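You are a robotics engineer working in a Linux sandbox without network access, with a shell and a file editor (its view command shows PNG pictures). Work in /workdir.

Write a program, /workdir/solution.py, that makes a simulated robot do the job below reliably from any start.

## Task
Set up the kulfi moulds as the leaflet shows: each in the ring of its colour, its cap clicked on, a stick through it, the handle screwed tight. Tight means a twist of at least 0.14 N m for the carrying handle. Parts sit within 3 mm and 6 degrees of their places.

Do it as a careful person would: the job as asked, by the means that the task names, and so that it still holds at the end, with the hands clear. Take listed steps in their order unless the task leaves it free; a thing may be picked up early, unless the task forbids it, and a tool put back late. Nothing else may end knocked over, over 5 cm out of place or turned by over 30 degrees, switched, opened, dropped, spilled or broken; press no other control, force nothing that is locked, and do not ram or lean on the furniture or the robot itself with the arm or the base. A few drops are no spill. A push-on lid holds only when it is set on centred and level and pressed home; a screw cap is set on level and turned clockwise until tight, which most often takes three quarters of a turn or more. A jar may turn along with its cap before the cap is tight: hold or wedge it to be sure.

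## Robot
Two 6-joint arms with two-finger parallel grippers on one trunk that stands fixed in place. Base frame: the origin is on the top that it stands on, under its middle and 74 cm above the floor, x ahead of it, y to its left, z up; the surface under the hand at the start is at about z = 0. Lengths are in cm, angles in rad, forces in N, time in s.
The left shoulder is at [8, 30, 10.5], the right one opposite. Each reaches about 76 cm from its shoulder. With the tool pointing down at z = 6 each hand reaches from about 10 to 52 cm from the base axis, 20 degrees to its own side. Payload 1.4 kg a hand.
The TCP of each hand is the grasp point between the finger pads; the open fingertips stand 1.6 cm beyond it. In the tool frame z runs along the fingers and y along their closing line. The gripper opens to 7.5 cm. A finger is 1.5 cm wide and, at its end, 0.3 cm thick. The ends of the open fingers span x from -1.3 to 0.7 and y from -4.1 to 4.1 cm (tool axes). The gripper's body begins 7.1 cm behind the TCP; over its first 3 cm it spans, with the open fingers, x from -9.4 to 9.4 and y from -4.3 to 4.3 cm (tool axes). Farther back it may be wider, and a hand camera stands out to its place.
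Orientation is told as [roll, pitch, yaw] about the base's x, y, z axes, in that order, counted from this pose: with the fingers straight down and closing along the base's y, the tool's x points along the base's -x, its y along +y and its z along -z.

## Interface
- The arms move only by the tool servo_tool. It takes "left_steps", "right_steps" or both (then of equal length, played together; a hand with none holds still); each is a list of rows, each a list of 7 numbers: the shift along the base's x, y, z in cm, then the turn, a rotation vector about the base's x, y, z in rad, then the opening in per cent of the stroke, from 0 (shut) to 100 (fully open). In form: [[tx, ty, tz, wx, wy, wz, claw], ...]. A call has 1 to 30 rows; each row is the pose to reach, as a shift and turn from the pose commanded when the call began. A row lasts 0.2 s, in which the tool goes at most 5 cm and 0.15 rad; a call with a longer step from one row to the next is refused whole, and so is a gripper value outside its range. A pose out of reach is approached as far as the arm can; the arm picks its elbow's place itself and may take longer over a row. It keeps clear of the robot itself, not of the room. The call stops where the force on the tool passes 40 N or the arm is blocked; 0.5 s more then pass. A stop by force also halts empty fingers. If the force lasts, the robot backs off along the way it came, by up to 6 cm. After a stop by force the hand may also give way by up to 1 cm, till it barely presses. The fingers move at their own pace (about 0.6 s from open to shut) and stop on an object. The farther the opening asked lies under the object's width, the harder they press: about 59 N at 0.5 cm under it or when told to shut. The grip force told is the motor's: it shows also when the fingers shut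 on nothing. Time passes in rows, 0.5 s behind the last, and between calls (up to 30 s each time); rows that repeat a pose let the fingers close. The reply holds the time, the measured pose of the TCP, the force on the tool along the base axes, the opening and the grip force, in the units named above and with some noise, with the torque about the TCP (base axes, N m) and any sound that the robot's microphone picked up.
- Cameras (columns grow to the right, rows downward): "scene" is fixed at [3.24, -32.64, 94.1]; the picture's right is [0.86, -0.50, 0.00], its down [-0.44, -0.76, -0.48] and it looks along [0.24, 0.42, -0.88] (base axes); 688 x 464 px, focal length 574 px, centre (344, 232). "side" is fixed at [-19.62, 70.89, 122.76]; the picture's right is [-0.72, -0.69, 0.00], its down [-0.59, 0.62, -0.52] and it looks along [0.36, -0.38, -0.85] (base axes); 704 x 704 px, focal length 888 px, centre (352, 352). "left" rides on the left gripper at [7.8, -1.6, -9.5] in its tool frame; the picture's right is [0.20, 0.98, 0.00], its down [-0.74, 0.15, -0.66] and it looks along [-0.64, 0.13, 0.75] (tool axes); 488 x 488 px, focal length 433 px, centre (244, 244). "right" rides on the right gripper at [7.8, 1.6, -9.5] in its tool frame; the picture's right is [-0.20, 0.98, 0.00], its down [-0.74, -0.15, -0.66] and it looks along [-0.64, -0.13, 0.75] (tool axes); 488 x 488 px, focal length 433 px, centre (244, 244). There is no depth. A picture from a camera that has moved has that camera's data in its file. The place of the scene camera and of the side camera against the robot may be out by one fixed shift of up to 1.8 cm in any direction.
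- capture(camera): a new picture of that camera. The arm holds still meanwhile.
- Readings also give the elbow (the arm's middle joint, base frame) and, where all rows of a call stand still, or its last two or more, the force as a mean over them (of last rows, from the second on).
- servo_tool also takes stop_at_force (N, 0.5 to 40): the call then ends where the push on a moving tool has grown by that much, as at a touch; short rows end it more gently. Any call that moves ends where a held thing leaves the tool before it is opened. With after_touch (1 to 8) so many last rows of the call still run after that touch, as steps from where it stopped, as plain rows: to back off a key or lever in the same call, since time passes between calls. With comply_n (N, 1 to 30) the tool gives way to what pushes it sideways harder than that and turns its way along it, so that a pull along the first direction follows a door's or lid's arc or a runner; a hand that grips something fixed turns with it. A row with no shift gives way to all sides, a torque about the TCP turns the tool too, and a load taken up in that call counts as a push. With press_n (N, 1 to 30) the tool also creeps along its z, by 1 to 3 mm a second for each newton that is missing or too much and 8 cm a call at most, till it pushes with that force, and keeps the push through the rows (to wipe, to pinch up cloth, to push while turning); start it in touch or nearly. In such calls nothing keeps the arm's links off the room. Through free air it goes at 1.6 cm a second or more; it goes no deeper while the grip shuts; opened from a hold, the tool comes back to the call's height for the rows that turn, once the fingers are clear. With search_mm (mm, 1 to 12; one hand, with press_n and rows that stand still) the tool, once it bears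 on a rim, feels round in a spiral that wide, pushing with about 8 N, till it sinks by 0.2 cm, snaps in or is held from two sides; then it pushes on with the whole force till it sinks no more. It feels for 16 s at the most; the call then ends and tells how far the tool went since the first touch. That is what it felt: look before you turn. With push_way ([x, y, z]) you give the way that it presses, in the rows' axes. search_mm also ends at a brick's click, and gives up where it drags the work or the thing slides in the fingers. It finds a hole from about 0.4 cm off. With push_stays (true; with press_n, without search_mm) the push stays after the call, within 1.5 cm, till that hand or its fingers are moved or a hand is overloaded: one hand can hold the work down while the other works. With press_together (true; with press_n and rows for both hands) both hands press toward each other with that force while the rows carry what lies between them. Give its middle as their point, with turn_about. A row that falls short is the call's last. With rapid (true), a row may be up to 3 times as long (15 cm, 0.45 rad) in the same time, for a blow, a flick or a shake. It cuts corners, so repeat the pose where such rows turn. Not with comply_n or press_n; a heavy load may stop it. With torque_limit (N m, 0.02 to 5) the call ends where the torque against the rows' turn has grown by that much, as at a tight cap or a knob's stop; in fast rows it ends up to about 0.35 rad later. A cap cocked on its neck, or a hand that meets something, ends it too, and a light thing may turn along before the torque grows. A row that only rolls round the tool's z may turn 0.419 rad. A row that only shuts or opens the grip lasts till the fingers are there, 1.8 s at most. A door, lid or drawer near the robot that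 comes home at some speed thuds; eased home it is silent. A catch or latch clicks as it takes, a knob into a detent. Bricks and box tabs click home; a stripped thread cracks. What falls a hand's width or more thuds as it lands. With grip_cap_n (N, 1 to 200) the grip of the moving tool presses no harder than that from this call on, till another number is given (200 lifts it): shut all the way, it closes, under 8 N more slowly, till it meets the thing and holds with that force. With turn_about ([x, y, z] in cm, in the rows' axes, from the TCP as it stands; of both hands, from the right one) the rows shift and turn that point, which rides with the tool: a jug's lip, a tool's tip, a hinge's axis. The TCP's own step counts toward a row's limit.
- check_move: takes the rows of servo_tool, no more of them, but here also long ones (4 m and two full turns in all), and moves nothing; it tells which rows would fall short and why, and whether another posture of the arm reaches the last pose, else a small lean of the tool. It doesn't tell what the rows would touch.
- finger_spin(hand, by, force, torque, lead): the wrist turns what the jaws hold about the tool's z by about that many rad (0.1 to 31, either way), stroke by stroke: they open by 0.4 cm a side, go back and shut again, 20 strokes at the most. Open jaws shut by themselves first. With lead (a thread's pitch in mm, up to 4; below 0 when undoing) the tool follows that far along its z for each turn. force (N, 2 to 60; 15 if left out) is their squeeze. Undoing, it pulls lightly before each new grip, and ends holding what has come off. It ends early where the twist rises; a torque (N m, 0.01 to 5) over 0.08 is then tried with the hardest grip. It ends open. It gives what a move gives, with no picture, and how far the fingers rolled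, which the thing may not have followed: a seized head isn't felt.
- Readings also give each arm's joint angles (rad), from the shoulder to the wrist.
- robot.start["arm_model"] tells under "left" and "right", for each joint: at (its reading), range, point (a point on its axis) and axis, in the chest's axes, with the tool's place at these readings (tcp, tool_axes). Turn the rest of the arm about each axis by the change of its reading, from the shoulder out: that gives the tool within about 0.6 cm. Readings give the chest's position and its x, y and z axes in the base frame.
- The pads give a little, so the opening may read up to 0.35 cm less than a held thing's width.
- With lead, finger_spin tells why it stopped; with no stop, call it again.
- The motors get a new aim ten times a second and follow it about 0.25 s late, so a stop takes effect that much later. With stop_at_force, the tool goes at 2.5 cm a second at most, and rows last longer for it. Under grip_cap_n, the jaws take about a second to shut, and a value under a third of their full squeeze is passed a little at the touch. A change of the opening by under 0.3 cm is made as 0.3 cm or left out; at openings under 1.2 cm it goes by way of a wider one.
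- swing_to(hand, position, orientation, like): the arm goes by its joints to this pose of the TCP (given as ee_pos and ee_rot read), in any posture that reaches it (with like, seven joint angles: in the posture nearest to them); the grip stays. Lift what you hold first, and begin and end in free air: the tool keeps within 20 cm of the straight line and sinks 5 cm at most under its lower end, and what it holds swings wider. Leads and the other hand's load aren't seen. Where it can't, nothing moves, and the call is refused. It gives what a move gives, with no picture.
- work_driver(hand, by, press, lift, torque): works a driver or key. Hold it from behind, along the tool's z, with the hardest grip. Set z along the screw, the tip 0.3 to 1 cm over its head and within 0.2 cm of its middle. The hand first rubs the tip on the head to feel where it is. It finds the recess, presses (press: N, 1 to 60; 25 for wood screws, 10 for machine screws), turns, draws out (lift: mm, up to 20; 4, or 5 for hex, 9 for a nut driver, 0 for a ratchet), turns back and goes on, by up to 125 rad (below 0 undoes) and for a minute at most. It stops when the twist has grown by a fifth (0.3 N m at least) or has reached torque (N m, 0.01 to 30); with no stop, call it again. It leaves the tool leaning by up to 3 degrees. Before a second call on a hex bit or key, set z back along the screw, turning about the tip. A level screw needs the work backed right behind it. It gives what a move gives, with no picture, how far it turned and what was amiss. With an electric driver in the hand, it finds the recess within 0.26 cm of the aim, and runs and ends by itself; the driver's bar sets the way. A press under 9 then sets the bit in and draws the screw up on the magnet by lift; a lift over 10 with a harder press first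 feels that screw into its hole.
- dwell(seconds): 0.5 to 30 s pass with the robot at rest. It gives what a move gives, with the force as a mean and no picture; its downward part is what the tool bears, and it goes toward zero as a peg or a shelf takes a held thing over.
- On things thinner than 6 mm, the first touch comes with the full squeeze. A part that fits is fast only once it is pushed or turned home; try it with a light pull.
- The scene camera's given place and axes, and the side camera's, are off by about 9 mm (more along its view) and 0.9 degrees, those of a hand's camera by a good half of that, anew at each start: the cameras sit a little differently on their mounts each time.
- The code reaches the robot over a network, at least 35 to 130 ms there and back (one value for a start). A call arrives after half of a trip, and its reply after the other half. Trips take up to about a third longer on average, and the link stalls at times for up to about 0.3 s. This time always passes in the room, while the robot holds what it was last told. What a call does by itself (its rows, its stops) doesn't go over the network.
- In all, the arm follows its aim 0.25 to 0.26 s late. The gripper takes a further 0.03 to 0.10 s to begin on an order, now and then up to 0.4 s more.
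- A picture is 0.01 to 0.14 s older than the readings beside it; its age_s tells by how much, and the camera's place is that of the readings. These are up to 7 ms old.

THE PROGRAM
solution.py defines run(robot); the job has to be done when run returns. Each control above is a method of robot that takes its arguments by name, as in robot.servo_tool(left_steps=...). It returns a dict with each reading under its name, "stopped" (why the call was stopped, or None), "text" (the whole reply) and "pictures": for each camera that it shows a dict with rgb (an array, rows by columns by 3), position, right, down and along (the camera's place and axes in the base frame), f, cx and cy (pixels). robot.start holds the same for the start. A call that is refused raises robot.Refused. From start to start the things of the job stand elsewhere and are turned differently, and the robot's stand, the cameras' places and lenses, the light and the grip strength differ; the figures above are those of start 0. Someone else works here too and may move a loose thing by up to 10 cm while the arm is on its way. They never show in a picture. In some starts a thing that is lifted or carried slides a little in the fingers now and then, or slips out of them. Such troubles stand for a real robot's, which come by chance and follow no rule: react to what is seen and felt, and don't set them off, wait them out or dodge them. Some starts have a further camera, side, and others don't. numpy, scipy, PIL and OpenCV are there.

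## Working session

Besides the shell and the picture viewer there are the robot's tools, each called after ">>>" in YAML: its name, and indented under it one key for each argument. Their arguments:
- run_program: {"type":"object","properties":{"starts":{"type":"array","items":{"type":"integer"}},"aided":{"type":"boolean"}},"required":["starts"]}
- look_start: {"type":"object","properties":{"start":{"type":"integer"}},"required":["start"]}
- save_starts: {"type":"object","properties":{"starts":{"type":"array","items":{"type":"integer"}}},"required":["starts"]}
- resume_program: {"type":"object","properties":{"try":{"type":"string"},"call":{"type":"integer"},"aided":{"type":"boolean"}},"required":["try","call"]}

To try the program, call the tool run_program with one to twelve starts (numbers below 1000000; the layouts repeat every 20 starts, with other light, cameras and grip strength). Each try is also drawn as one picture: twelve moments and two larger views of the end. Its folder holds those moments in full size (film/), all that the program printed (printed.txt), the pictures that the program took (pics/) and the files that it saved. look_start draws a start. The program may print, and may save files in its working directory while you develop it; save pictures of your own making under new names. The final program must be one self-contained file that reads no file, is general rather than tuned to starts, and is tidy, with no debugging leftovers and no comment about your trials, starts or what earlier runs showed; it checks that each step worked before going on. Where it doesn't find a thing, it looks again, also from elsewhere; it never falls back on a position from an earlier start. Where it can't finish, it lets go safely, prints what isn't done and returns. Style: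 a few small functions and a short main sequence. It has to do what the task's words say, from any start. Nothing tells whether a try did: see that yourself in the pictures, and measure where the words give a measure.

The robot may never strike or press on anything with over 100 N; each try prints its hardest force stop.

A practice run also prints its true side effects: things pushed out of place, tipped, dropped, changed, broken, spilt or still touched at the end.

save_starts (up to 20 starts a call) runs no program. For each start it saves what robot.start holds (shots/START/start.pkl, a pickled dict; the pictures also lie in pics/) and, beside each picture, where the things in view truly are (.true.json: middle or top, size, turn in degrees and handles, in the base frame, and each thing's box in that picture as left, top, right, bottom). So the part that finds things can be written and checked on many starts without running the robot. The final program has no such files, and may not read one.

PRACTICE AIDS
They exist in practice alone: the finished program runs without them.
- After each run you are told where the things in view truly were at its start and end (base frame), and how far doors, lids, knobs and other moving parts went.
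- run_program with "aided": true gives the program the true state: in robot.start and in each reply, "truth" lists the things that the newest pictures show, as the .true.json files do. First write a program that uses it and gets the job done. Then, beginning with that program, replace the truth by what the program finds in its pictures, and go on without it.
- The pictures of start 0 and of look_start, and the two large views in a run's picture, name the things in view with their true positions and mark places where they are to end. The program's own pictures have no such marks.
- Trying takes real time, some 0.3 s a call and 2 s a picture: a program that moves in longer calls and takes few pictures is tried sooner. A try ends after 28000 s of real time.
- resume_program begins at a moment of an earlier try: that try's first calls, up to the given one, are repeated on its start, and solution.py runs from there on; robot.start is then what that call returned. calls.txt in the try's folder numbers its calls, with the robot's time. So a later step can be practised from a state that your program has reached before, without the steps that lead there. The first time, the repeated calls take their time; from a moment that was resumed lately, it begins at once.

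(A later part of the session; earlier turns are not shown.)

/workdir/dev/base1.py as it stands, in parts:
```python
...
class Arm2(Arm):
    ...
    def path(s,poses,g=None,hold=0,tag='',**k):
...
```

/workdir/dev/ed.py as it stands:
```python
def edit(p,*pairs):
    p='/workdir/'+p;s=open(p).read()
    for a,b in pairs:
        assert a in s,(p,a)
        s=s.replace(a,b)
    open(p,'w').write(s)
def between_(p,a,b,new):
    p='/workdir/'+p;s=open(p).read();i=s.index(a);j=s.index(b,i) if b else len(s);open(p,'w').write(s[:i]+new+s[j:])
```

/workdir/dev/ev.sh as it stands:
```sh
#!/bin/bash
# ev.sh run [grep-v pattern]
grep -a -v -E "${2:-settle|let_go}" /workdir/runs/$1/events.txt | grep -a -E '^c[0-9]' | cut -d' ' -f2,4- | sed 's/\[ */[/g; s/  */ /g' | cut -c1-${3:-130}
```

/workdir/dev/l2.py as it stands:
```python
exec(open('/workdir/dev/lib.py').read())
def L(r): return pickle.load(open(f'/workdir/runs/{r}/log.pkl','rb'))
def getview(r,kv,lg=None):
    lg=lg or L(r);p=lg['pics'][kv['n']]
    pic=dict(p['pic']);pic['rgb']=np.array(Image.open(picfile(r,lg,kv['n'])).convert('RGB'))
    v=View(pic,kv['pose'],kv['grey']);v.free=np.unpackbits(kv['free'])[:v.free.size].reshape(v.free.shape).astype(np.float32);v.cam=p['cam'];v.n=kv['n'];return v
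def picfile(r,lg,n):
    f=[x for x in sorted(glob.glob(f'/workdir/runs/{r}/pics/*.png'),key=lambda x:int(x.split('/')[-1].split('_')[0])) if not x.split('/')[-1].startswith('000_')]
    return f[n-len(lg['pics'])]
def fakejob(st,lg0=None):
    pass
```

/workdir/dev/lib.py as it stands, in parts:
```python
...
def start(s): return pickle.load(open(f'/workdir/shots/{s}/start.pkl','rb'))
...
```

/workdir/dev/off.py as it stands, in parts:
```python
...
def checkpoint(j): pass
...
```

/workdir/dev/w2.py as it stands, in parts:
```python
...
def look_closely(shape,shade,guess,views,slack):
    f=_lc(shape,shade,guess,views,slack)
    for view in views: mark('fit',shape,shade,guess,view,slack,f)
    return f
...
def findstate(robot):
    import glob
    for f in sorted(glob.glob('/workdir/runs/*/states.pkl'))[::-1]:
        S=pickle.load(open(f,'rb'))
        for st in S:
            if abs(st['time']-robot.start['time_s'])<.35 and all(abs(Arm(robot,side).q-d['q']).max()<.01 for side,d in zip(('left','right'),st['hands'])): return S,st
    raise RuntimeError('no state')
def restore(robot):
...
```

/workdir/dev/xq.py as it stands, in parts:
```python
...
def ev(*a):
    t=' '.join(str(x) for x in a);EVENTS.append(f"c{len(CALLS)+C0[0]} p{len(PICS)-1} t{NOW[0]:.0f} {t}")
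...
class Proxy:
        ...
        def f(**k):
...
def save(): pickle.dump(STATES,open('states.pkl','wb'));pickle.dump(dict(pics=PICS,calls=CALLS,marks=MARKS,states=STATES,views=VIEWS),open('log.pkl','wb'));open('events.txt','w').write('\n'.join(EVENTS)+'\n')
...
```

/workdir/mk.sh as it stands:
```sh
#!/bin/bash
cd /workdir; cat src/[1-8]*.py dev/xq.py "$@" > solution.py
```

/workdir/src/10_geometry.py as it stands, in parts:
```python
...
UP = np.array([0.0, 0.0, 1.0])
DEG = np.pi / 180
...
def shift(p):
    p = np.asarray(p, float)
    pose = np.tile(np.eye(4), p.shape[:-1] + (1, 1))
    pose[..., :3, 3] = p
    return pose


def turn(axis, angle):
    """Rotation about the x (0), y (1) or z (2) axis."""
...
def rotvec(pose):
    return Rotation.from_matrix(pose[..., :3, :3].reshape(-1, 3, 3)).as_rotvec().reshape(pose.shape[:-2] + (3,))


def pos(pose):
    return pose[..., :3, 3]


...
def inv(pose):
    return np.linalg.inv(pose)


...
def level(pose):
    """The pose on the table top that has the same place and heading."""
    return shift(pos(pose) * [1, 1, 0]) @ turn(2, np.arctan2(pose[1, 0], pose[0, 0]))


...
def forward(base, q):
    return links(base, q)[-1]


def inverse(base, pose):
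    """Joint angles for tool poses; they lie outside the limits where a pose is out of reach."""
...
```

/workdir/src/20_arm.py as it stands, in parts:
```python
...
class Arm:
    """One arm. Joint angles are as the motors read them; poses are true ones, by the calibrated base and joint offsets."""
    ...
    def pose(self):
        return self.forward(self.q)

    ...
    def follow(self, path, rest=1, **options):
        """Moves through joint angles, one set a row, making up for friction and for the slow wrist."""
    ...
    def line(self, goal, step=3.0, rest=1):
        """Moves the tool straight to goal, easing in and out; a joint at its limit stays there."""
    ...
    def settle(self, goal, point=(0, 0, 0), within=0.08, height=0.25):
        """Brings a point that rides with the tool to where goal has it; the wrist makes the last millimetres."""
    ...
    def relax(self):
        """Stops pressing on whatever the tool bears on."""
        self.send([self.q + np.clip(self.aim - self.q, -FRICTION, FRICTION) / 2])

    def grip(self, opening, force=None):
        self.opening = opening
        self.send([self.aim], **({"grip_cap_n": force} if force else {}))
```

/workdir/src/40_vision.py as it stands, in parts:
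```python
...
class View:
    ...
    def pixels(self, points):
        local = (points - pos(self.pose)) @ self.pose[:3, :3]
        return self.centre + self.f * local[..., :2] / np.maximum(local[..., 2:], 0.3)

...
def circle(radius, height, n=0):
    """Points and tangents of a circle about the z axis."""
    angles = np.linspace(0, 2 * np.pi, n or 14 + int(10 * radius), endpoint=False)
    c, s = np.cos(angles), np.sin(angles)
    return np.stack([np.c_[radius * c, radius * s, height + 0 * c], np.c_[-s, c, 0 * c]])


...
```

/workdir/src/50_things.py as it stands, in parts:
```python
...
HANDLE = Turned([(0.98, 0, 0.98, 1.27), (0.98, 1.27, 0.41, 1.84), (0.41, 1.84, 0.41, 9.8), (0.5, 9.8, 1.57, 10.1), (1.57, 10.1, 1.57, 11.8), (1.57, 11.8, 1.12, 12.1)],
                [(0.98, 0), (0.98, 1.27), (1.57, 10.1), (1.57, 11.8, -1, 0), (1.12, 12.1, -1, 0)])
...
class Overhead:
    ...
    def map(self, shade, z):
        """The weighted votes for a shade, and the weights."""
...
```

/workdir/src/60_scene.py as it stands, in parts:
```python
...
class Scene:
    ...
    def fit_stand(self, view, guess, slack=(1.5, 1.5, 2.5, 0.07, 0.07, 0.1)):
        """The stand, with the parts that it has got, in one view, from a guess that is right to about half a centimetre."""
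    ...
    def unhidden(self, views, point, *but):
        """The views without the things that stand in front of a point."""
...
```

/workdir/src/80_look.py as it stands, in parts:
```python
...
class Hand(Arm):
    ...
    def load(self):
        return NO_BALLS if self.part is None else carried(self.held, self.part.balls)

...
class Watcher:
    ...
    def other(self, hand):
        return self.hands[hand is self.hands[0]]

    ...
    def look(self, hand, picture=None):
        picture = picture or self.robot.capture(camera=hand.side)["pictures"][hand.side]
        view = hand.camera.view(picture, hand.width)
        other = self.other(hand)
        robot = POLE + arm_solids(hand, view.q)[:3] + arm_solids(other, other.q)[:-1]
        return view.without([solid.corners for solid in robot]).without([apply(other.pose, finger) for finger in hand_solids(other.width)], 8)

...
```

```bash
cd /workdir && dev/ev.sh 022_start28 'let_go' 150 | tail -48; python3 dev/vm.py 0.9 3 022_start28 13 14 15 16 17 18 19 20 21
```

```text
p7 search handle 8 0.49 
p9 search handle 10 0.56 
p9 MOVE 0 call 679 handle left 8.2 [36.28 34.94 1.85] 0.9
p10 fit HANDLE white f0.92 s0.68 n123 [-0.01 -0.32 0.35] [-0.3 0.1 -0.3]
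p10 .spot handle 
p11 fit HANDLE white f0.92 s0.67 n118 [0. -0.03 -0.04] [-0.6 0.3 -0. ]
p11 .spot handle 
p11 .settle [-0.04 0.01 -0. 0.53 0.18 -0.11] [-1.8 0. -0.9]
p11 .take handle left cost 8.2 tilt 4 w 0.68 held [1.14 0. 7.68]
p12 fit HANDLE white f0.81 s0.85 n47 [-0.02 0.02 0.32] [-0. 0.6 -0.2]
p12 .settle [-0.13 -0.08 -0.09 -0.8 0.21 -0.44] [0.9 -0.5 -3. ]
p12 MOVE 1 call 727 handle left 2.6 False 0.0
p13 fit HANDLE white f0.97 s0.90 n68 [-0.08 0.45 -0.64] [0. 0.1 -0.2]
p13 .spot handle 
p14 fit HANDLE white f0.97 s0.94 n60 [-0.06 -0.04 -0.03] [0.1 0.1 -0.2]
p14 .spot handle 
p14 .settle [0.05 -0.03 0.09 0.16 0.41 -0.01] [0.3 0.3 1.5]
p14 .take handle left cost 2.6 tilt 30 w 3.04 held [-0.61 0. 11.18]
p15 fit HANDLE white f0.95 s0.83 n43 [0.18 0.17 -0.07] [-0.6 -1.5 0.9]
p15 fit ? stand f0.00 s0.63 n790 [-0. 0.02 -0.15] [-0.1 -0.6 -1. ]
p15 .find_seat [-0.32 0.06 1.45 1.39 -0.05 0.01] tilt 17
p15 .face True [0.76 0.2 1.88 0.23 0.48 0.35] [-15.04 -21.04 6.68]
p15 .settle [0.16 -0.08 0.09 -0.15 -0.36 -0.28] [0.8 -0.3 -2.1]
p16 fit ? stand f0.00 s0.61 n1044 [-0.06 0.13 -0.22] [0. -0.3 -0.3]
p16 .face True [0.53 0.63 1.08 1.15 0.76 -1.76] [12.64 -27.33 8.06]
p17 fit ? stand f0.00 s0.66 n1088 [0.13 0.1 -0.08] [0.4 0.1 -0.4]
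p17 fit HANDLE white f0.91 s0.67 n132 [0.25 0.09 -0.35] [-0. 1.4 0. ]
p17 fit HANDLE white f0.91 s0.67 n132 [0.25 0.09 -0.35] [-0. 1.4 0. ]
p17 miss [-0.53 0.31 7.6 ] [1.65 -0.63]
p17 .settle [0.03 0.03 0.06 -0.13 -0.05 0.05] [0.1 -0.2 1.5]
p18 fit ? stand f0.00 s0.67 n1078 [0.13 0.1 -0.08] [0.4 0.1 -0.5]
p18 .face True [0.81 0.46 0.84 1.47 0.36 0.58] [-18.95 -19.6 25.76]
p19 fit ? stand f0.00 s0.71 n1108 [-0.08 0.04 -0.03] [-0.1 -0.2 -0.3]
p19 fit HANDLE white f0.68 s0.71 n121 [0.06 -0.02 0.03] [-0.1 -0.3 0.2]
p19 fit HANDLE white f0.68 s0.71 n121 [0.06 -0.02 0.03] [-0.1 -0.3 0.2]
p19 miss [-0.04 -0.05 7.17] [-0.3 -0.24]
p19 .settle [0.07 -0.11 0.15 -0.31 -0.33 -0.37] [-0.3 -0.4 0.7]
p19 handle [0.11 -0.02 6.45] [-0.8 -0.3 2.2]
p19 handle [-0.1 0.12 6.01] [0.2 0.5 0.6]
p19 handle [-0.13 0.16 5.78] [0.9 -0.1 4.4]
p20 fit ? stand f0.00 s0.71 n1073 [-0.14 -0.01 -0.1 ] [-0.1 -0.2 -0.6]
p20 .face True [0.52 0.65 1.02 1.2 0.76 -1.79] [13.11 -27.44 9.28]
p21 fit ? stand f0.00 s0.67 n1106 [0.13 0.04 -0.1 ] [0.4 0. -0.7]
p21 fit HANDLE white f0.67 s0.80 n86 [-0.2 -0.07 0.01] [0.2 0.5 -0.3]
p21 fit HANDLE white f0.67 s0.80 n86 [-0.2 -0.07 0.01] [0.2 0.5 -0.3]
p21 Traceback (most recent call last):
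p21 cpu 9
```

View /workdir/v/m.png

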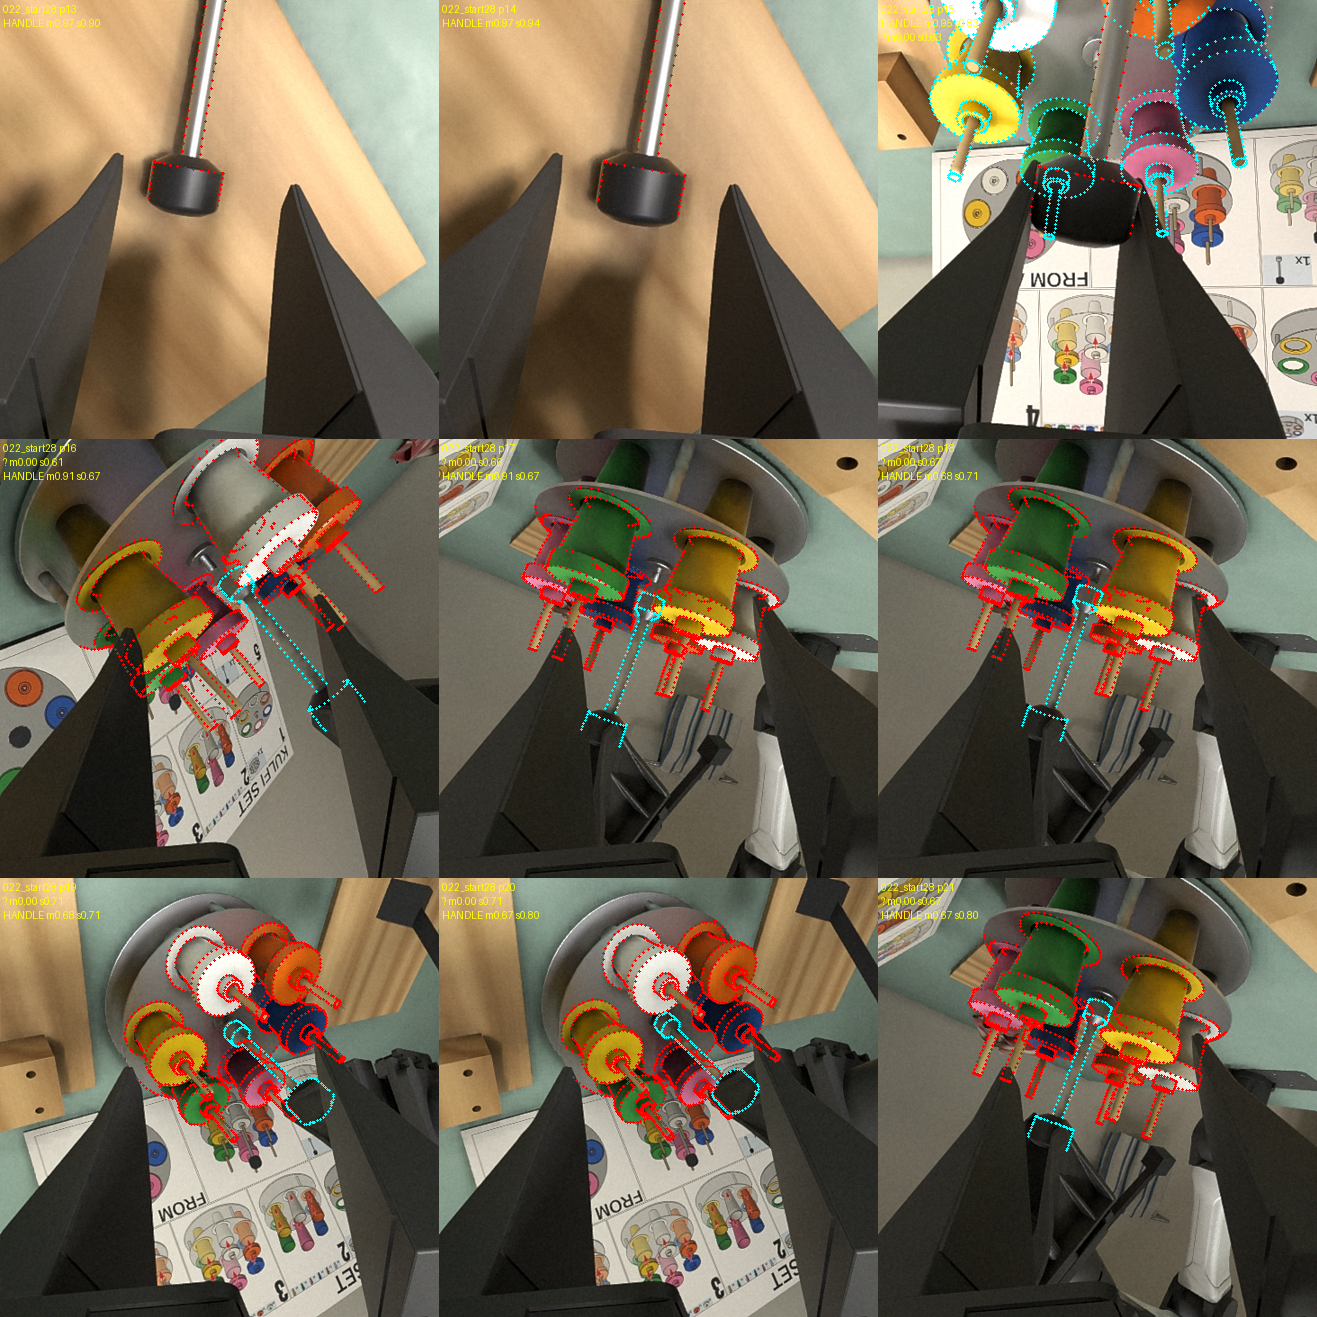

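```bash
cd /workdir && cat > dev/zoom.py <<'E'
# zoom.py run radius scale shape n n n...  (crop round the first point of the last mark of that shape; plain above, marked below)
exec(open('/workdir/dev/l2.py').read())
r,R,k,name=sys.argv[1],int(sys.argv[2]),float(sys.argv[3]),sys.argv[4];lg=L(r);N=list(map(int,sys.argv[5:]));w=int(2*R*k)
out=Image.new('RGB',(w*len(N),2*w))
for i,n in enumerate(N):
    m=[m for m in lg['marks'] if m['view'] and m['view']['n']==n and m['shape']==name][-1]
    v=getview(r,m['view'],lg);c=np.round(v.pixels(pos(m['pose'])[None])[0]).astype(int)
    im=np.array(Image.fromarray(v.rgb).crop((c[0]-R,c[1]-R,c[0]+R,c[1]+R)).resize((w,w),Image.BICUBIC));im=((im/255.)**.75*255).astype('uint8');out.paste(Image.fromarray(im),(i*w,0))
    for p in (m['uv']-c+R+.5)*k-.5: cv2.circle(im,tuple(np.round(p).astype(int).tolist()),1,(255,0,0),-1)
    out.paste(Image.fromarray(im),(i*w,w))
out.save('/workdir/v/m.png')
E
python3 dev/zoom.py 022_start28 50 3 HANDLE 16 17 18 20 21
```

```text
(no output)
```

View /workdir/v/m.png

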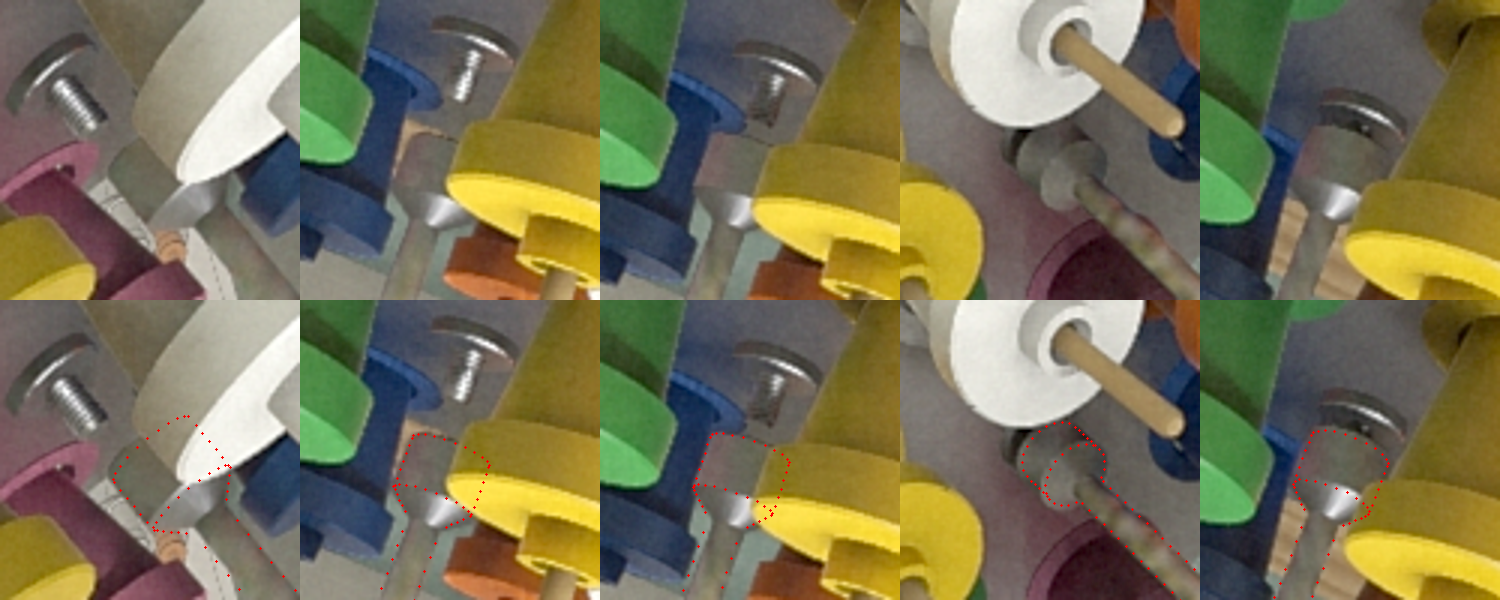

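```bash
cd /workdir && cat > dev/w4.py <<'E'
def peek(job,hand,tag):
    v=job.look(job.other(hand));f=job.scene.fit_stand(v,job.scene.stand,np.array([.7,.7,.4,.015,.015,.1]))
    job.scene.stand=level(f.pose)
    g=look_closely(HANDLE,'white',f.pose@shift(5.6*UP),[next(job.scene.unhidden([v],pos(f.pose)+7*UP,job.scene.handle))],np.array([.1,.1,.3,.01,.01,.01]))
    ev('PEEK',tag,pos(f.pose),round(np.arctan2(f.pose[1,0],f.pose[0,0])/DEG,1),pos(inv(f.pose)@g.pose))
def work(robot):
    job=restore(robot);hand=job.hands[0];H=job.scene.handle
    peek(job,hand,'start');total=0
    for stroke in range(7):
        axis=pos(hand.pose@hand.held@shift(11*UP))
        ccw,cw=job.stroke(hand,axis);cw=cw[:19]
        for i in range(1,len(cw),3):
            hand.follow(cw[i:i+3],rest=2);total+=5*len(cw[i:i+3])
            ev('turn',total,hand.force,hand.reply['left_wrist_torque'],((hand.aim-hand.q)*1000).round(),pos(hand.pose@hand.held@shift(11*UP))-axis)
        peek(job,hand,total);checkpoint(job)
        hand.relax();hand.grip(4.4)
        ccw,cw=job.stroke(hand,axis);hand.follow(ccw[1:19]);hand.settle(hand.forward(ccw[:19][-1]));peek(job,hand,'open')
        hand.grip(0,50);ev('grip',hand.width)
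E
./mk.sh dev/w2.py dev/w4.py; tail -2 runs/022_start28/calls.txt | cut -c1-200
```

```text
767 1212.0 s servo_tool
768 1212.1 s capture
```

>>> resume_program:
  try: "022_start28"
  call: 768

```text
start 28: the program ran to its end; ended at 1352 s after 97 calls; force stops 0; side effects: kulfi handle is still touched; picture: runs/023_start28/film.png
truly, at the start (base frame, cm): kulfi stand middle [33.0, 21.0, 3.3], turned -90.0 degrees; yellow kulfi mould middle [25.5, 37.2, 5.3], turned -31.0 degrees; bamboo stick middle [40.7, 1.5, 7.7], turned 90.0 degrees; green kulfi mould middle [20.0, 56.4, 5.3], turned 5.0 degrees; bamboo stick middle [40.7, -3.5, 7.7], turned 90.0 degrees; pink kulfi mould middle [36.9, 37.2, 5.3], turned 118.0 degrees; bamboo stick middle [40.7, -8.5, 7.7], turned 90.0 degrees; blue kulfi mould middle [42.5, 50.2, 5.3], turned -7.0 degrees; bamboo stick middle [44.7, 1.5, 7.7], turned 90.0 degrees; orange kulfi mould middle [16.3, 33.1, 4.4], turned 165.0 degrees; bamboo stick middle [44.7, -3.5, 7.7], turned 90.0 degrees; white kulfi mould middle [29.4, 53.8, 5.3], turned -81.0 degrees; bamboo stick middle [44.7, -8.5, 7.7], turned 90.0 degrees; yellow mould cap middle [3.9, -9.8, 1.0], turned 38.0 degrees; green mould cap middle [33.1, -13.5, 1.9], turned 130.0 degrees; pink mould cap middle [17.4, -2.7, 1.8], turned 100.0 degrees
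truly, at the end (base frame, cm): kulfi stand middle [38.1, 19.1, 3.3], turned -91.0 degrees; yellow kulfi mould middle [38.0, 12.2, 5.1], turned -92.0 degrees; bamboo stick middle [44.1, 15.6, 7.8], turned 91.0 degrees; green kulfi mould middle [44.1, 15.5, 5.1], turned -54.0 degrees; bamboo stick middle [38.3, 26.0, 7.9], turned 91.0 degrees; pink kulfi mould middle [44.3, 22.4, 5.1], turned 98.0 degrees; bamboo stick middle [38.1, 12.1, 7.8], turned 89.0 degrees; blue kulfi mould middle [38.2, 26.1, 5.1], turned -46.0 degrees; bamboo stick middle [44.2, 22.4, 7.9], turned 150.0 degrees; orange kulfi mould middle [32.2, 22.8, 5.1], turned 154.0 degrees; bamboo stick middle [32.3, 22.7, 7.9], turned 92.0 degrees; white kulfi mould middle [32.0, 15.8, 5.1], turned -162.0 degrees; bamboo stick middle [32.0, 15.7, 7.9], turned 91.0 degrees; yellow mould cap middle [38.0, 12.2, 9.7], turned -63.0 degrees; green mould cap middle [44.1, 15.5, 9.7], turned -141.0 degrees; pink mould cap middle [44.3, 22.4, 9.7], turned -78.0 degrees
```

```bash
cd /workdir && dev/ev.sh 023_start28 'fit|settle' 150; python3 dev/zoom.py 023_start28 50 2 HANDLE 0 1 2 3 5 9 14
```

```text
p0 PEEK start [38.46 19.23 -0.1 ] 28.8 [-0.01 -0. 5.95]
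p0 turn 15 [-2.3 -1.4 -1. ] [0.08, -0.21, 0.06] [10. 13. -6. 26. -31. 10.] [0.07 -0. 0.09]
p0 turn 30 [-2. -2.4 -1.8] [0.2, -0.1, 0.09] [10. 20. -17. 35. -30. 17.] [0.03 -0. 0.08]
p0 turn 45 [-3.2 -2.4 -2.4] [0.1, -0.21, 0.03] [9. 24. -21. 36. -24. 19.] [-0.01 -0.02 0.05]
p0 turn 60 [-3.2 -2.1 -2.5] [0.17, -0.23, 0.04] [9. 25. -19. 25. -21. 12.] [-0.06 -0.05 0.07]
p0 turn 70 [-4.6 -2.6 -2.9] [0.03, -0.4, 0.02] [9. 30. -23. 30. -21. 14.] [-0.01 -0.05 0.08]
p1 PEEK 70 [38.47 19.23 -0.1 ] 28.9 [-0.02 -0.02 5.41]
p2 PEEK open [38.45 19.22 -0.08] 28.8 [-0.01 0. 5.92]
p2 grip 3.01
p2 turn 85 [1.3 -0.1 2.4] [0.03, 0.02, 0.05] [8. -16. 20. -24. -35. 16.] [0.07 0.09 0. ]
p2 turn 100 [-2. 0.3 0.1] [-0.05, -0.13, 0.06] [14. 13. -15. 15. -45. 17.] [0.06 0.12 -0.01]
p2 turn 115 [-2. -0.5 -0.9] [0.11, -0.2, 0.07] [12. 20. -21. 22. -41. 17.] [0.03 0.13 -0.02]
p2 turn 130 [-4.2 -0.7 -0.4] [0.3, -0.41, 0.09] [9. 24. -24. 20. -31. 6.] [-0.03 0.11 -0.06]
p2 turn 145 [-4.7 -2.6 -1.3] [0.18, -0.54, 0.04] [9. 30. -29. 25. -32. 9.] [-0.02 0.07 -0.05]
p2 turn 160 [-5.9 -1.7 -1.7] [0.07, -0.53, 0.01] [8. 29. -31. 28. -30. 6.] [-0.01 0.07 -0.01]
p3 PEEK 160 [38.42 19.21 -0.04] 29.0 [-0.02 -0.01 5.35]
p4 PEEK open [38.43 19.22 -0.07] 28.8 [-0.01 -0.01 5.89]
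p4 grip 3.01
p4 turn 175 [2.8 -1.1 0.3] [-0.01, 0.15, 0.08] [13. -13. 16. -16. -38. 21.] [0.04 0.09 0. ]
p4 turn 190 [-1.7 -0.2 -2.5] [-0.03, -0.09, 0.08] [13. 14. -18. 20. -43. 19.] [0.07 0.14 -0.02]
p4 turn 205 [-3.3 -1.2 -2.7] [0.08, -0.24, 0.09] [10. 19. -24. 26. -35. 13.] [0.04 0.11 -0.05]
p4 turn 220 [-4. -2.3 -2.7] [0.24, -0.47, 0.09] [10. 21. -23. 22. -34. 4.] [-0. 0.1 -0.07]
p4 turn 235 [-5.9 -2.1 -3.7] [0.19, -0.55, 0.04] [11. 21. -21. 15. -34. 0.] [-0.04 0.06 -0.06]
p4 turn 250 [-5.5 -2.4 -2.8] [0.11, -0.43, 0.07] [9. 24. -22. 10. -30. -8.] [-0.07 0.06 -0.04]
p5 PEEK 250 [38.44 19.21 -0.07] 28.9 [-0.02 -0.02 5.32]
p6 PEEK open [38.43 19.21 -0.06] 28.9 [-0.01 -0.01 5.87]
p6 grip 3.01
p6 turn 265 [1.7 -1.3 0.3] [-0.14, -0.02, 0.06] [11. -17. 22. -23. -46. 27.] [0.05 0.07 0.02]
p6 turn 280 [-3.1 0.3 0.2] [0.05, -0.04, 0.08] [11. 15. -18. 18. -40. 19.] [0.04 0.17 0.01]
p6 turn 295 [-2.9 -0.8 -0.6] [0.08, -0.23, 0.06] [8. 17. -17. 16. -32. 10.] [0.05 0.15 -0.02]
p6 turn 310 [-2.6 -0.5 -0.2] [0.17, -0.39, 0.07] [9. 22. -21. 18. -34. 5.] [0. 0.13 -0.04]
p6 turn 325 [-5.6 -0.7 0.3] [0.31, -0.34, 0.01] [7. 27. -25. 20. -32. 7.] [-0.04 0.14 -0.05]
p6 turn 340 [-4.9 -1.2 0. ] [0.15, -0.38, 0.01] [7. 29. -28. 22. -30. 6.] [-0.02 0.11 -0.03]
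p7 PEEK 340 [38.45 19.21 -0.07] 29.0 [-0.02 -0.02 5.29]
p8 PEEK open [38.44 19.24 -0.04] 28.9 [-0.02 -0. 5.85]
p8 grip 3.01
p8 turn 355 [2.6 -0.3 1.3] [-0.14, 0.01, 0.08] [6. -14. 18. -23. -33. 23.] [0.04 0.11 0.01]
p8 turn 370 [-1.6 -0.8 0. ] [-0.06, -0.09, 0.1] [8. 13. -14. 13. -39. 19.] [0.03 0.21 0. ]
p8 turn 385 [-3.9 -1.2 -0.5] [0.05, -0.22, 0.09] [7. 17. -17. 13. -35. 12.] [0.04 0.23 -0.04]
p8 turn 400 [-4.1 0.2 0.7] [0.12, -0.26, 0.01] [7. 24. -23. 17. -40. 16.] [0.02 0.23 -0.04]
p8 turn 415 [-5. -1. 0.7] [0.23, -0.3, 0.06] [6. 27. -21. 12. -36. 15.] [-0.01 0.22 -0.04]
p8 turn 430 [-4.4 -1.4 0. ] [0.15, -0.2, 0.02] [4. 32. -26. 20. -34. 20.] [0.01 0.22 -0.04]
p9 PEEK 430 [38.43 19.22 -0.04] 28.9 [-0.03 -0.01 5.27]
p10 PEEK open [38.42 19.23 -0.03] 28.9 [-0.02 -0.01 5.82]
p10 grip 3.01
p10 turn 445 [1.1 -0.4 1.1] [-0.15, 0.01, 0.11] [6. -14. 17. -27. -33. 26.] [0.05 0.12 0. ]
p10 turn 460 [-1.6 -0.3 0.2] [-0.06, 0.04, 0.05] [11. 12. -13. 12. -49. 26.] [0.05 0.24 -0. ]
p10 turn 475 [-1.5 -0.6 0.9] [0.07, 0.0, 0.11] [5. 19. -22. 21. -37. 18.] [0.09 0.33 -0.04]
p10 turn 490 [-2.9 0. 0.1] [0.1, -0.13, 0.1] [4. 27. -27. 26. -46. 25.] [0.09 0.35 -0.03]
p10 turn 505 [-4.2 -0.3 -0.6] [0.14, -0.2, 0.1] [0. 26. -24. 23. -41. 22.] [0.1 0.37 -0.06]
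p10 turn 520 [-4.1 -0.9 -0.3] [0.11, -0.19, 0.1] [-3. 20. -12. 11. -37. 9.] [0.13 0.39 -0.03]
p11 PEEK 520 [38.44 19.24 -0.05] 28.9 [-0.03 -0.02 5.22]
p12 PEEK open [38.41 19.28 -0.05] 28.8 [-0.03 0. 5.79]
p12 grip 3.04
p12 turn 535 [1.6 -0.6 0.8] [-0.21, -0.01, 0.1] [9. -14. 18. -19. -42. 32.] [0.04 0.1 0.05]
p12 turn 550 [-1.4 -0.5 0.3] [0.01, 0.03, 0.06] [6. 14. -13. 12. -41. 23.] [0.06 0.35 0.05]
p12 turn 565 [-3.8 0.9 -0.2] [-0.06, -0.1, 0.11] [5. 19. -15. 12. -45. 22.] [0.09 0.38 -0.01]
p12 turn 580 [-3.8 -0.2 0.1] [0.05, -0.08, 0.11] [1. 25. -19. 19. -44. 24.] [0.18 0.43 -0.01]
p12 turn 595 [-3.1 0.5 -0.2] [0.08, -0.12, 0.07] [-1. 31. -21. 28. -46. 30.] [0.21 0.45 -0.02]
p12 turn 610 [-2.8 0.2 0.2] [0.15, -0.05, 0.0] [-4. 29. -20. 39. -41. 28.] [0.29 0.49 -0.02]
p13 PEEK 610 [38.38 19.28 -0.04] 28.9 [-0.02 0.05 5.73]
p14 PEEK open [38.38 19.28 -0.04] 28.9 [-0.02 0.04 5.71]
p14 grip 3.04
p14 cpu 6
```

View /workdir/v/m.png

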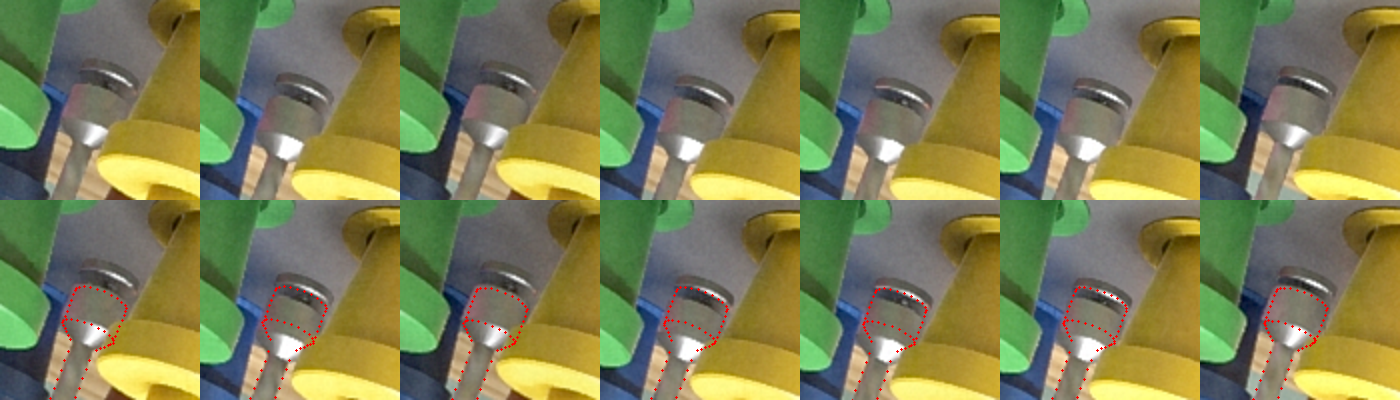

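```bash
cd /workdir && python3 - <<'E'
import pickle
S=pickle.load(open('runs/023_start28/states.pkl','rb'));print([(s['call'],s['time']) for s in S])
E
cat > dev/w4.py <<'E'
def peek(job,hand,tag,z=5.6):
    v=job.look(job.other(hand));f=job.scene.fit_stand(v,job.scene.stand,np.array([.7,.7,.4,.015,.015,.1]))
    job.scene.stand=level(f.pose)
    g=look_closely(HANDLE,'white',f.pose@shift(z*UP),[next(job.scene.unhidden([v],pos(f.pose)+7*UP,job.scene.handle))],np.array([.1,.1,.2,.01,.01,.01]))
    ev('PEEK',tag,pos(f.pose),round(np.arctan2(f.pose[1,0],f.pose[0,0])/DEG,1),pos(inv(f.pose)@g.pose));return pos(inv(f.pose)@g.pose)[2]
def work(robot):
    job=restore(robot);hand=job.hands[0];H=job.scene.handle;z=5.7
    hand.relax();hand.grip(4.4)
    axis=pos(hand.pose@hand.held@shift(11*UP))-[.2,.35,0]
    hand.line(shift([-.2,-.35,0])@hand.pose,.5)
    ccw,cw=job.stroke(hand,axis);path=np.vstack([ccw[::-1],cw[1:]])[1:-1];total=610;stops=0;ev(len(path))
    for stroke in range(16):
        k=np.argmin(abs(path-hand.q).sum(1));hand.follow(path[:k+1][::-1]);hand.settle(hand.forward(path[0]));checkpoint(job)
        hand.grip(0,50);p0=hand.pose
        try: hand.follow(path[1:],rest=2,torque_limit=.2)
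        except Failed: stops+=1
        total-=rotvec(hand.pose@inv(p0))[2]/DEG
        ev('turn',round(total),hand.force,hand.reply['left_wrist_torque'],((hand.aim-hand.q)*1000).round(),pos(hand.pose@hand.held@shift(11*UP))-axis)
        hand.relax();hand.grip(4.4);z=peek(job,hand,round(total),z)
        if stops==3: break
E
./mk.sh dev/w2.py dev/w4.py
```

```text
[(775, 1220.8), (791, 1243.0), (803, 1261.2), (816, 1280.3), (831, 1301.3), (846, 1322.6), (860, 1343.4)]
```

>>> resume_program:
  try: "023_start28"
  call: 860

```text
start 28: the program ran to its end; ended at 1343 s after 0 calls; force stops 0; side effects: kulfi handle is still touched; picture: runs/024_start28/film.png
truly, at the start (base frame, cm): kulfi stand middle [33.0, 21.0, 3.3], turned -90.0 degrees; yellow kulfi mould middle [25.5, 37.2, 5.3], turned -31.0 degrees; bamboo stick middle [40.7, 1.5, 7.7], turned 90.0 degrees; green kulfi mould middle [20.0, 56.4, 5.3], turned 5.0 degrees; bamboo stick middle [40.7, -3.5, 7.7], turned 90.0 degrees; pink kulfi mould middle [36.9, 37.2, 5.3], turned 118.0 degrees; bamboo stick middle [40.7, -8.5, 7.7], turned 90.0 degrees; blue kulfi mould middle [42.5, 50.2, 5.3], turned -7.0 degrees; bamboo stick middle [44.7, 1.5, 7.7], turned 90.0 degrees; orange kulfi mould middle [16.3, 33.1, 4.4], turned 165.0 degrees; bamboo stick middle [44.7, -3.5, 7.7], turned 90.0 degrees; white kulfi mould middle [29.4, 53.8, 5.3], turned -81.0 degrees; bamboo stick middle [44.7, -8.5, 7.7], turned 90.0 degrees; yellow mould cap middle [3.9, -9.8, 1.0], turned 38.0 degrees; green mould cap middle [33.1, -13.5, 1.9], turned 130.0 degrees; pink mould cap middle [17.4, -2.7, 1.8], turned 100.0 degrees
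truly, at the end (base frame, cm): kulfi stand middle [38.1, 19.1, 3.3], turned -91.0 degrees; yellow kulfi mould middle [38.0, 12.2, 5.1], turned -92.0 degrees; bamboo stick middle [44.1, 15.6, 7.8], turned 91.0 degrees; green kulfi mould middle [44.1, 15.5, 5.1], turned -54.0 degrees; bamboo stick middle [38.3, 26.0, 7.9], turned 91.0 degrees; pink kulfi mould middle [44.3, 22.4, 5.1], turned 98.0 degrees; bamboo stick middle [38.1, 12.1, 7.8], turned 89.0 degrees; blue kulfi mould middle [38.2, 26.1, 5.1], turned -46.0 degrees; bamboo stick middle [44.2, 22.4, 7.9], turned 150.0 degrees; orange kulfi mould middle [32.2, 22.8, 5.1], turned 154.0 degrees; bamboo stick middle [32.3, 22.7, 7.9], turned 92.0 degrees; white kulfi mould middle [32.0, 15.8, 5.1], turned -162.0 degrees; bamboo stick middle [32.0, 15.7, 7.9], turned 91.0 degrees; yellow mould cap middle [38.0, 12.2, 9.7], turned -63.0 degrees; green mould cap middle [44.1, 15.5, 9.7], turned -141.0 degrees; pink mould cap middle [44.3, 22.4, 9.7], turned -78.0 degrees
Traceback (most recent call last):
  File "solution.py", line 1736, in run
    try: work(robot)
         ~~~~^^^^^^^
  File "solution.py", line 1817, in work
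    job=restore(robot);hand=job.hands[0];H=job.scene.handle;z=5.7
  File "solution.py", line 1790, in restore
    S,st=findstate(robot);C0[0]=st['call'];NOW[0]=st['time']
         ~~~~~~~~~^^^^^^^
  File "solution.py", line 1788, in findstate
    raise RuntimeError('no state')
RuntimeError: no state
```

```bash
cd /workdir && dev/ev.sh 024_start28 'fit|settle' 170
```

```text
p-1 Traceback (most recent call last):
p-1 cpu 0
```

```bash
cd /workdir && python3 - <<'E'
exec(open('dev/ed.py').read())
between_('dev/w2.py','def findstate','def restore','''def findstate(robot):
    import glob
    best=(9,);qs=[Arm(robot,side).q for side in('left','right')]
    for f in sorted(glob.glob('/workdir/runs/*/states.pkl'))[::-1][:40]:
        S=pickle.load(open(f,'rb'))
        for st in S:
            e=abs(st['time']-robot.start['time_s'])*.05+max(abs(q-d['q']).max() for q,d in zip(qs,st['hands']))
            if e<best[0]-1e-6: best=(e,S,st,f)
    ev('state',best[0],best[3],best[2]['time'],robot.start['time_s'])
    if best[0]>.15: raise RuntimeError('no state')
    return best[1:3]
''')
E
./mk.sh dev/w2.py dev/w4.py; sed -n '858,861p' runs/023_start28/calls.txt
```

```text
858 1341.8 s servo_tool
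859 1343.4 s servo_tool
860 1343.4 s capture
861 1344.5 s servo_tool
```

>>> resume_program:
  try: "023_start28"
  call: 860

```text
start 28: the program ran to its end; ended at 1529 s after 107 calls; force stops 0; side effects: none; picture: runs/025_start28/film.png
truly, at the start (base frame, cm): kulfi stand middle [33.0, 21.0, 3.3], turned -90.0 degrees; yellow kulfi mould middle [25.5, 37.2, 5.3], turned -31.0 degrees; bamboo stick middle [40.7, 1.5, 7.7], turned 90.0 degrees; green kulfi mould middle [20.0, 56.4, 5.3], turned 5.0 degrees; bamboo stick middle [40.7, -3.5, 7.7], turned 90.0 degrees; pink kulfi mould middle [36.9, 37.2, 5.3], turned 118.0 degrees; bamboo stick middle [40.7, -8.5, 7.7], turned 90.0 degrees; blue kulfi mould middle [42.5, 50.2, 5.3], turned -7.0 degrees; bamboo stick middle [44.7, 1.5, 7.7], turned 90.0 degrees; orange kulfi mould middle [16.3, 33.1, 4.4], turned 165.0 degrees; bamboo stick middle [44.7, -3.5, 7.7], turned 90.0 degrees; white kulfi mould middle [29.4, 53.8, 5.3], turned -81.0 degrees; bamboo stick middle [44.7, -8.5, 7.7], turned 90.0 degrees; yellow mould cap middle [3.9, -9.8, 1.0], turned 38.0 degrees; green mould cap middle [33.1, -13.5, 1.9], turned 130.0 degrees; pink mould cap middle [17.4, -2.7, 1.8], turned 100.0 degrees
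truly, at the end (base frame, cm): kulfi stand middle [38.1, 19.1, 3.3], turned -91.0 degrees; yellow kulfi mould middle [38.0, 12.2, 5.1], turned -92.0 degrees; bamboo stick middle [44.1, 15.6, 7.8], turned 91.0 degrees; green kulfi mould middle [44.1, 15.5, 5.1], turned -54.0 degrees; bamboo stick middle [38.3, 26.0, 7.9], turned 91.0 degrees; pink kulfi mould middle [44.3, 22.4, 5.1], turned 98.0 degrees; bamboo stick middle [38.1, 12.1, 7.9], turned 89.0 degrees; blue kulfi mould middle [38.2, 26.1, 5.1], turned -46.0 degrees; bamboo stick middle [44.2, 22.4, 7.9], turned 150.0 degrees; orange kulfi mould middle [32.2, 22.8, 5.1], turned 154.0 degrees; bamboo stick middle [32.3, 22.7, 7.9], turned 92.0 degrees; white kulfi mould middle [32.0, 15.8, 5.1], turned -162.0 degrees; bamboo stick middle [32.0, 15.7, 7.9], turned 91.0 degrees; yellow mould cap middle [38.0, 12.2, 9.7], turned -63.0 degrees; green mould cap middle [44.1, 15.5, 9.7], turned -141.0 degrees; pink mould cap middle [44.3, 22.4, 9.7], turned -78.0 degrees
```

```bash
cd /workdir && dev/ev.sh 025_start28 'fit|settle' 170
```

```text
p-1 state 0.013351031290572912 /workdir/runs/023_start28/states.pkl 1343.4 1343.4
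p-1 18
p-1 turn 694 [-2. 0.1 -0.2] [-0.09, -0.06, 0.0] [0. 21. -23. 20. -19. 19.] [0.18 0.63 -0.2 ]
p0 PEEK 694 [38.36 19.29 -0.02] 28.9 [-0.01 0.06 5.68]
p0 turn 779 [-3.2 -1.3 -2.1] [-0.03, -0.06, 0.04] [3. 19. -22. 21. -19. 24.] [0.22 0.58 -0.2 ]
p1 PEEK 779 [38.35 19.31 -0.04] 28.9 [-0.01 0.04 5.66]
p1 turn 863 [-2.4 -1.4 -0.7] [0.02, -0.11, 0.01] [4. 19. -17. 19. -25. 24.] [0.22 0.55 -0.17]
p2 PEEK 863 [38.35 19.31 -0.03] 28.9 [-0. 0.07 5.6 ]
p2 turn 947 [-3.8 -0.7 -3.1] [-0.01, -0.08, 0.01] [1. 17. -17. 18. -13. 22.] [0.23 0.56 -0.09]
p3 PEEK 947 [38.34 19.3 -0.03] 29.0 [-0.01 0.05 5.57]
p3 turn 1031 [-2. -1.8 -0.5] [-0.07, -0.03, 0.06] [1. 20. -25. 25. -19. 23.] [0.22 0.59 -0.27]
p4 PEEK 1031 [38.36 19.28 -0.02] 28.9 [-0.01 0.06 5.57]
p4 turn 1116 [-4.1 -1.1 -0.8] [-0.01, -0.26, -0.04] [2. 19. -23. 19. -27. 17.] [0.19 0.62 -0.3 ]
p5 PEEK 1116 [38.38 19.28 -0.02] 29.0 [-0.02 0.06 5.53]
p5 turn 1200 [-3.7 -0.5 0.4] [0.0, -0.03, 0.04] [-1. 21. -25. 25. -16. 25.] [0.22 0.59 -0.2 ]
p6 PEEK 1200 [38.36 19.29 -0.02] 28.9 [-0.03 -0.01 5.46]
p6 turn 1284 [-1.2 -0.5 0.2] [-0.02, 0.03, 0.02] [-0. 19. -22. 19. -15. 20.] [0.19 0.61 -0.22]
p7 PEEK 1284 [38.34 19.28 -0.02] 28.9 [-0.02 -0.01 5.43]
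p7 turn 1368 [-4. -1. -0.2] [-0.02, -0.14, 0.06] [0. 21. -24. 25. -13. 26.] [0.22 0.53 -0.11]
p8 PEEK 1368 [38.35 19.27 -0.01] 28.9 [-0.03 -0. 5.39]
p8 ## stopped in row 12 (left hand): the torque grew by the amount asked; the commanded pose is now the measured one ['stopped in row 12 (left hand): the torque grew by t
p8 FAILED the left arm was stopped: stopped in row 12 (left hand): the torque grew by the amount asked; the commanded pose is now the measured one
p8 turn 1421 [2.7 0.4 1.2] [0.0, 0.05, -0.12] [0. 0. 0. 0. 0. 0.] [-0.07 0.33 -0.19]
p9 PEEK 1421 [38.33 19.3 -0.02] 28.9 [-0.02 -0.01 5.41]
p9 ## stopped in row 3 (left hand): the torque grew by the amount asked; the commanded pose is now the measured one ['stopped in row 3 (left hand): the torque grew by the
p9 FAILED the left arm was stopped: stopped in row 3 (left hand): the torque grew by the amount asked; the commanded pose is now the measured one
p9 turn 1425 [-0.5 3.6 0.5] [-0.1, 0.22, -0.25] [0. 0. 0. 0. 0. 0.] [-0.22 -0.22 0.13]
p10 PEEK 1425 [38.35 19.28 -0.02] 28.9 [-0.03 -0.01 5.35]
p10 ## stopped in row 3 (left hand): the torque grew by the amount asked; the commanded pose is now the measured one ['stopped in row 3 (left hand): the torque grew by th
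p10 FAILED the left arm was stopped: stopped in row 3 (left hand): the torque grew by the amount asked; the commanded pose is now the measured one
p10 turn 1428 [-1.6 2.4 -1.4] [-0.03, 0.06, -0.29] [0. 0. 0. 0. 0. 0.] [-0.21 -0.22 -0.21]
p11 PEEK 1428 [38.35 19.28 -0.02] 28.9 [-0.02 -0.01 5.35]
p11 cpu 5
```

```bash
cd /workdir && grep -a '##' runs/025_start28/events.txt | cut -c100-420; python3 - <<'E'
import pickle
S=pickle.load(open('runs/025_start28/states.pkl','rb'));print([(s['call'],s['time']) for s in S])
s=open('dev/w4.py').read()
s=s[:s.index('def work')]+'''def work(robot):
    job=restore(robot);hand=job.hands[0];H=job.scene.handle;z=5.35
    hand.grip(0,50);p0=hand.pose
    axis=pos(hand.pose@hand.held@shift(11*UP))
    for a in range(1,16):
        hand.follow(hand.inverse(shift(axis)@turn(2,-a*1.5*DEG)@shift(-axis)@p0)[None],rest=3)
        ev('turn',a*1.5,(-rotvec(hand.pose@inv(p0))[2]/DEG).round(1),hand.force,hand.reply['left_wrist_torque'],((hand.aim-hand.q)*1000).round())
        if a%3==0: peek(job,hand,a,z)
    hand.relax();hand.grip(4.4)
'''
open('dev/w4.py','w').write(s)
E
./mk.sh dev/w2.py dev/w4.py
```

```text
pose is now the measured one ['stopped in row 12 (left hand): the torque grew by the amount asked; the commanded pose is now the measured one']
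ose is now the measured one ['stopped in row 3 (left hand): the torque grew by the amount asked; the commanded pose is now the measured one']
pose is now the measured one ['stopped in row 3 (left hand): the torque grew by the amount asked; the commanded pose is now the measured one']
[(866, 1352.6), (874, 1369.0), (882, 1383.2), (888, 1398.5), (895, 1412.1), (905, 1430.2), (913, 1447.2), (920, 1462.4), (930, 1481.1), (940, 1498.5), (951, 1514.5), (962, 1524.5)]
```

>>> resume_program:
  try: "025_start28"
  call: 962

```text
start 28: the program ran to its end; ended at 1550 s after 23 calls; force stops 0; side effects: none; picture: runs/026_start28/film.png
truly, at the start (base frame, cm): kulfi stand middle [33.0, 21.0, 3.3], turned -90.0 degrees; yellow kulfi mould middle [25.5, 37.2, 5.3], turned -31.0 degrees; bamboo stick middle [40.7, 1.5, 7.7], turned 90.0 degrees; green kulfi mould middle [20.0, 56.4, 5.3], turned 5.0 degrees; bamboo stick middle [40.7, -3.5, 7.7], turned 90.0 degrees; pink kulfi mould middle [36.9, 37.2, 5.3], turned 118.0 degrees; bamboo stick middle [40.7, -8.5, 7.7], turned 90.0 degrees; blue kulfi mould middle [42.5, 50.2, 5.3], turned -7.0 degrees; bamboo stick middle [44.7, 1.5, 7.7], turned 90.0 degrees; orange kulfi mould middle [16.3, 33.1, 4.4], turned 165.0 degrees; bamboo stick middle [44.7, -3.5, 7.7], turned 90.0 degrees; white kulfi mould middle [29.4, 53.8, 5.3], turned -81.0 degrees; bamboo stick middle [44.7, -8.5, 7.7], turned 90.0 degrees; yellow mould cap middle [3.9, -9.8, 1.0], turned 38.0 degrees; green mould cap middle [33.1, -13.5, 1.9], turned 130.0 degrees; pink mould cap middle [17.4, -2.7, 1.8], turned 100.0 degrees
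truly, at the end (base frame, cm): kulfi stand middle [38.0, 19.3, 3.3], turned -93.0 degrees; yellow kulfi mould middle [37.7, 12.3, 5.1], turned -94.0 degrees; bamboo stick middle [43.9, 15.6, 7.8], turned 90.0 degrees; green kulfi mould middle [43.9, 15.4, 5.1], turned -56.0 degrees; bamboo stick middle [38.4, 26.2, 7.9], turned 89.0 degrees; pink kulfi mould middle [44.2, 22.4, 5.1], turned 97.0 degrees; bamboo stick middle [37.8, 12.2, 7.9], turned 88.0 degrees; blue kulfi mould middle [38.3, 26.2, 5.1], turned -47.0 degrees; bamboo stick middle [44.2, 22.3, 7.9], turned 148.0 degrees; orange kulfi mould middle [32.2, 23.1, 5.1], turned 153.0 degrees; bamboo stick middle [32.3, 23.0, 7.9], turned 90.0 degrees; white kulfi mould middle [31.7, 16.1, 5.1], turned -164.0 degrees; bamboo stick middle [31.8, 16.0, 7.9], turned 89.0 degrees; yellow mould cap middle [37.7, 12.3, 9.7], turned -65.0 degrees; green mould cap middle [43.9, 15.4, 9.7], turned -143.0 degrees; pink mould cap middle [44.2, 22.4, 9.7], turned -80.0 degrees
```

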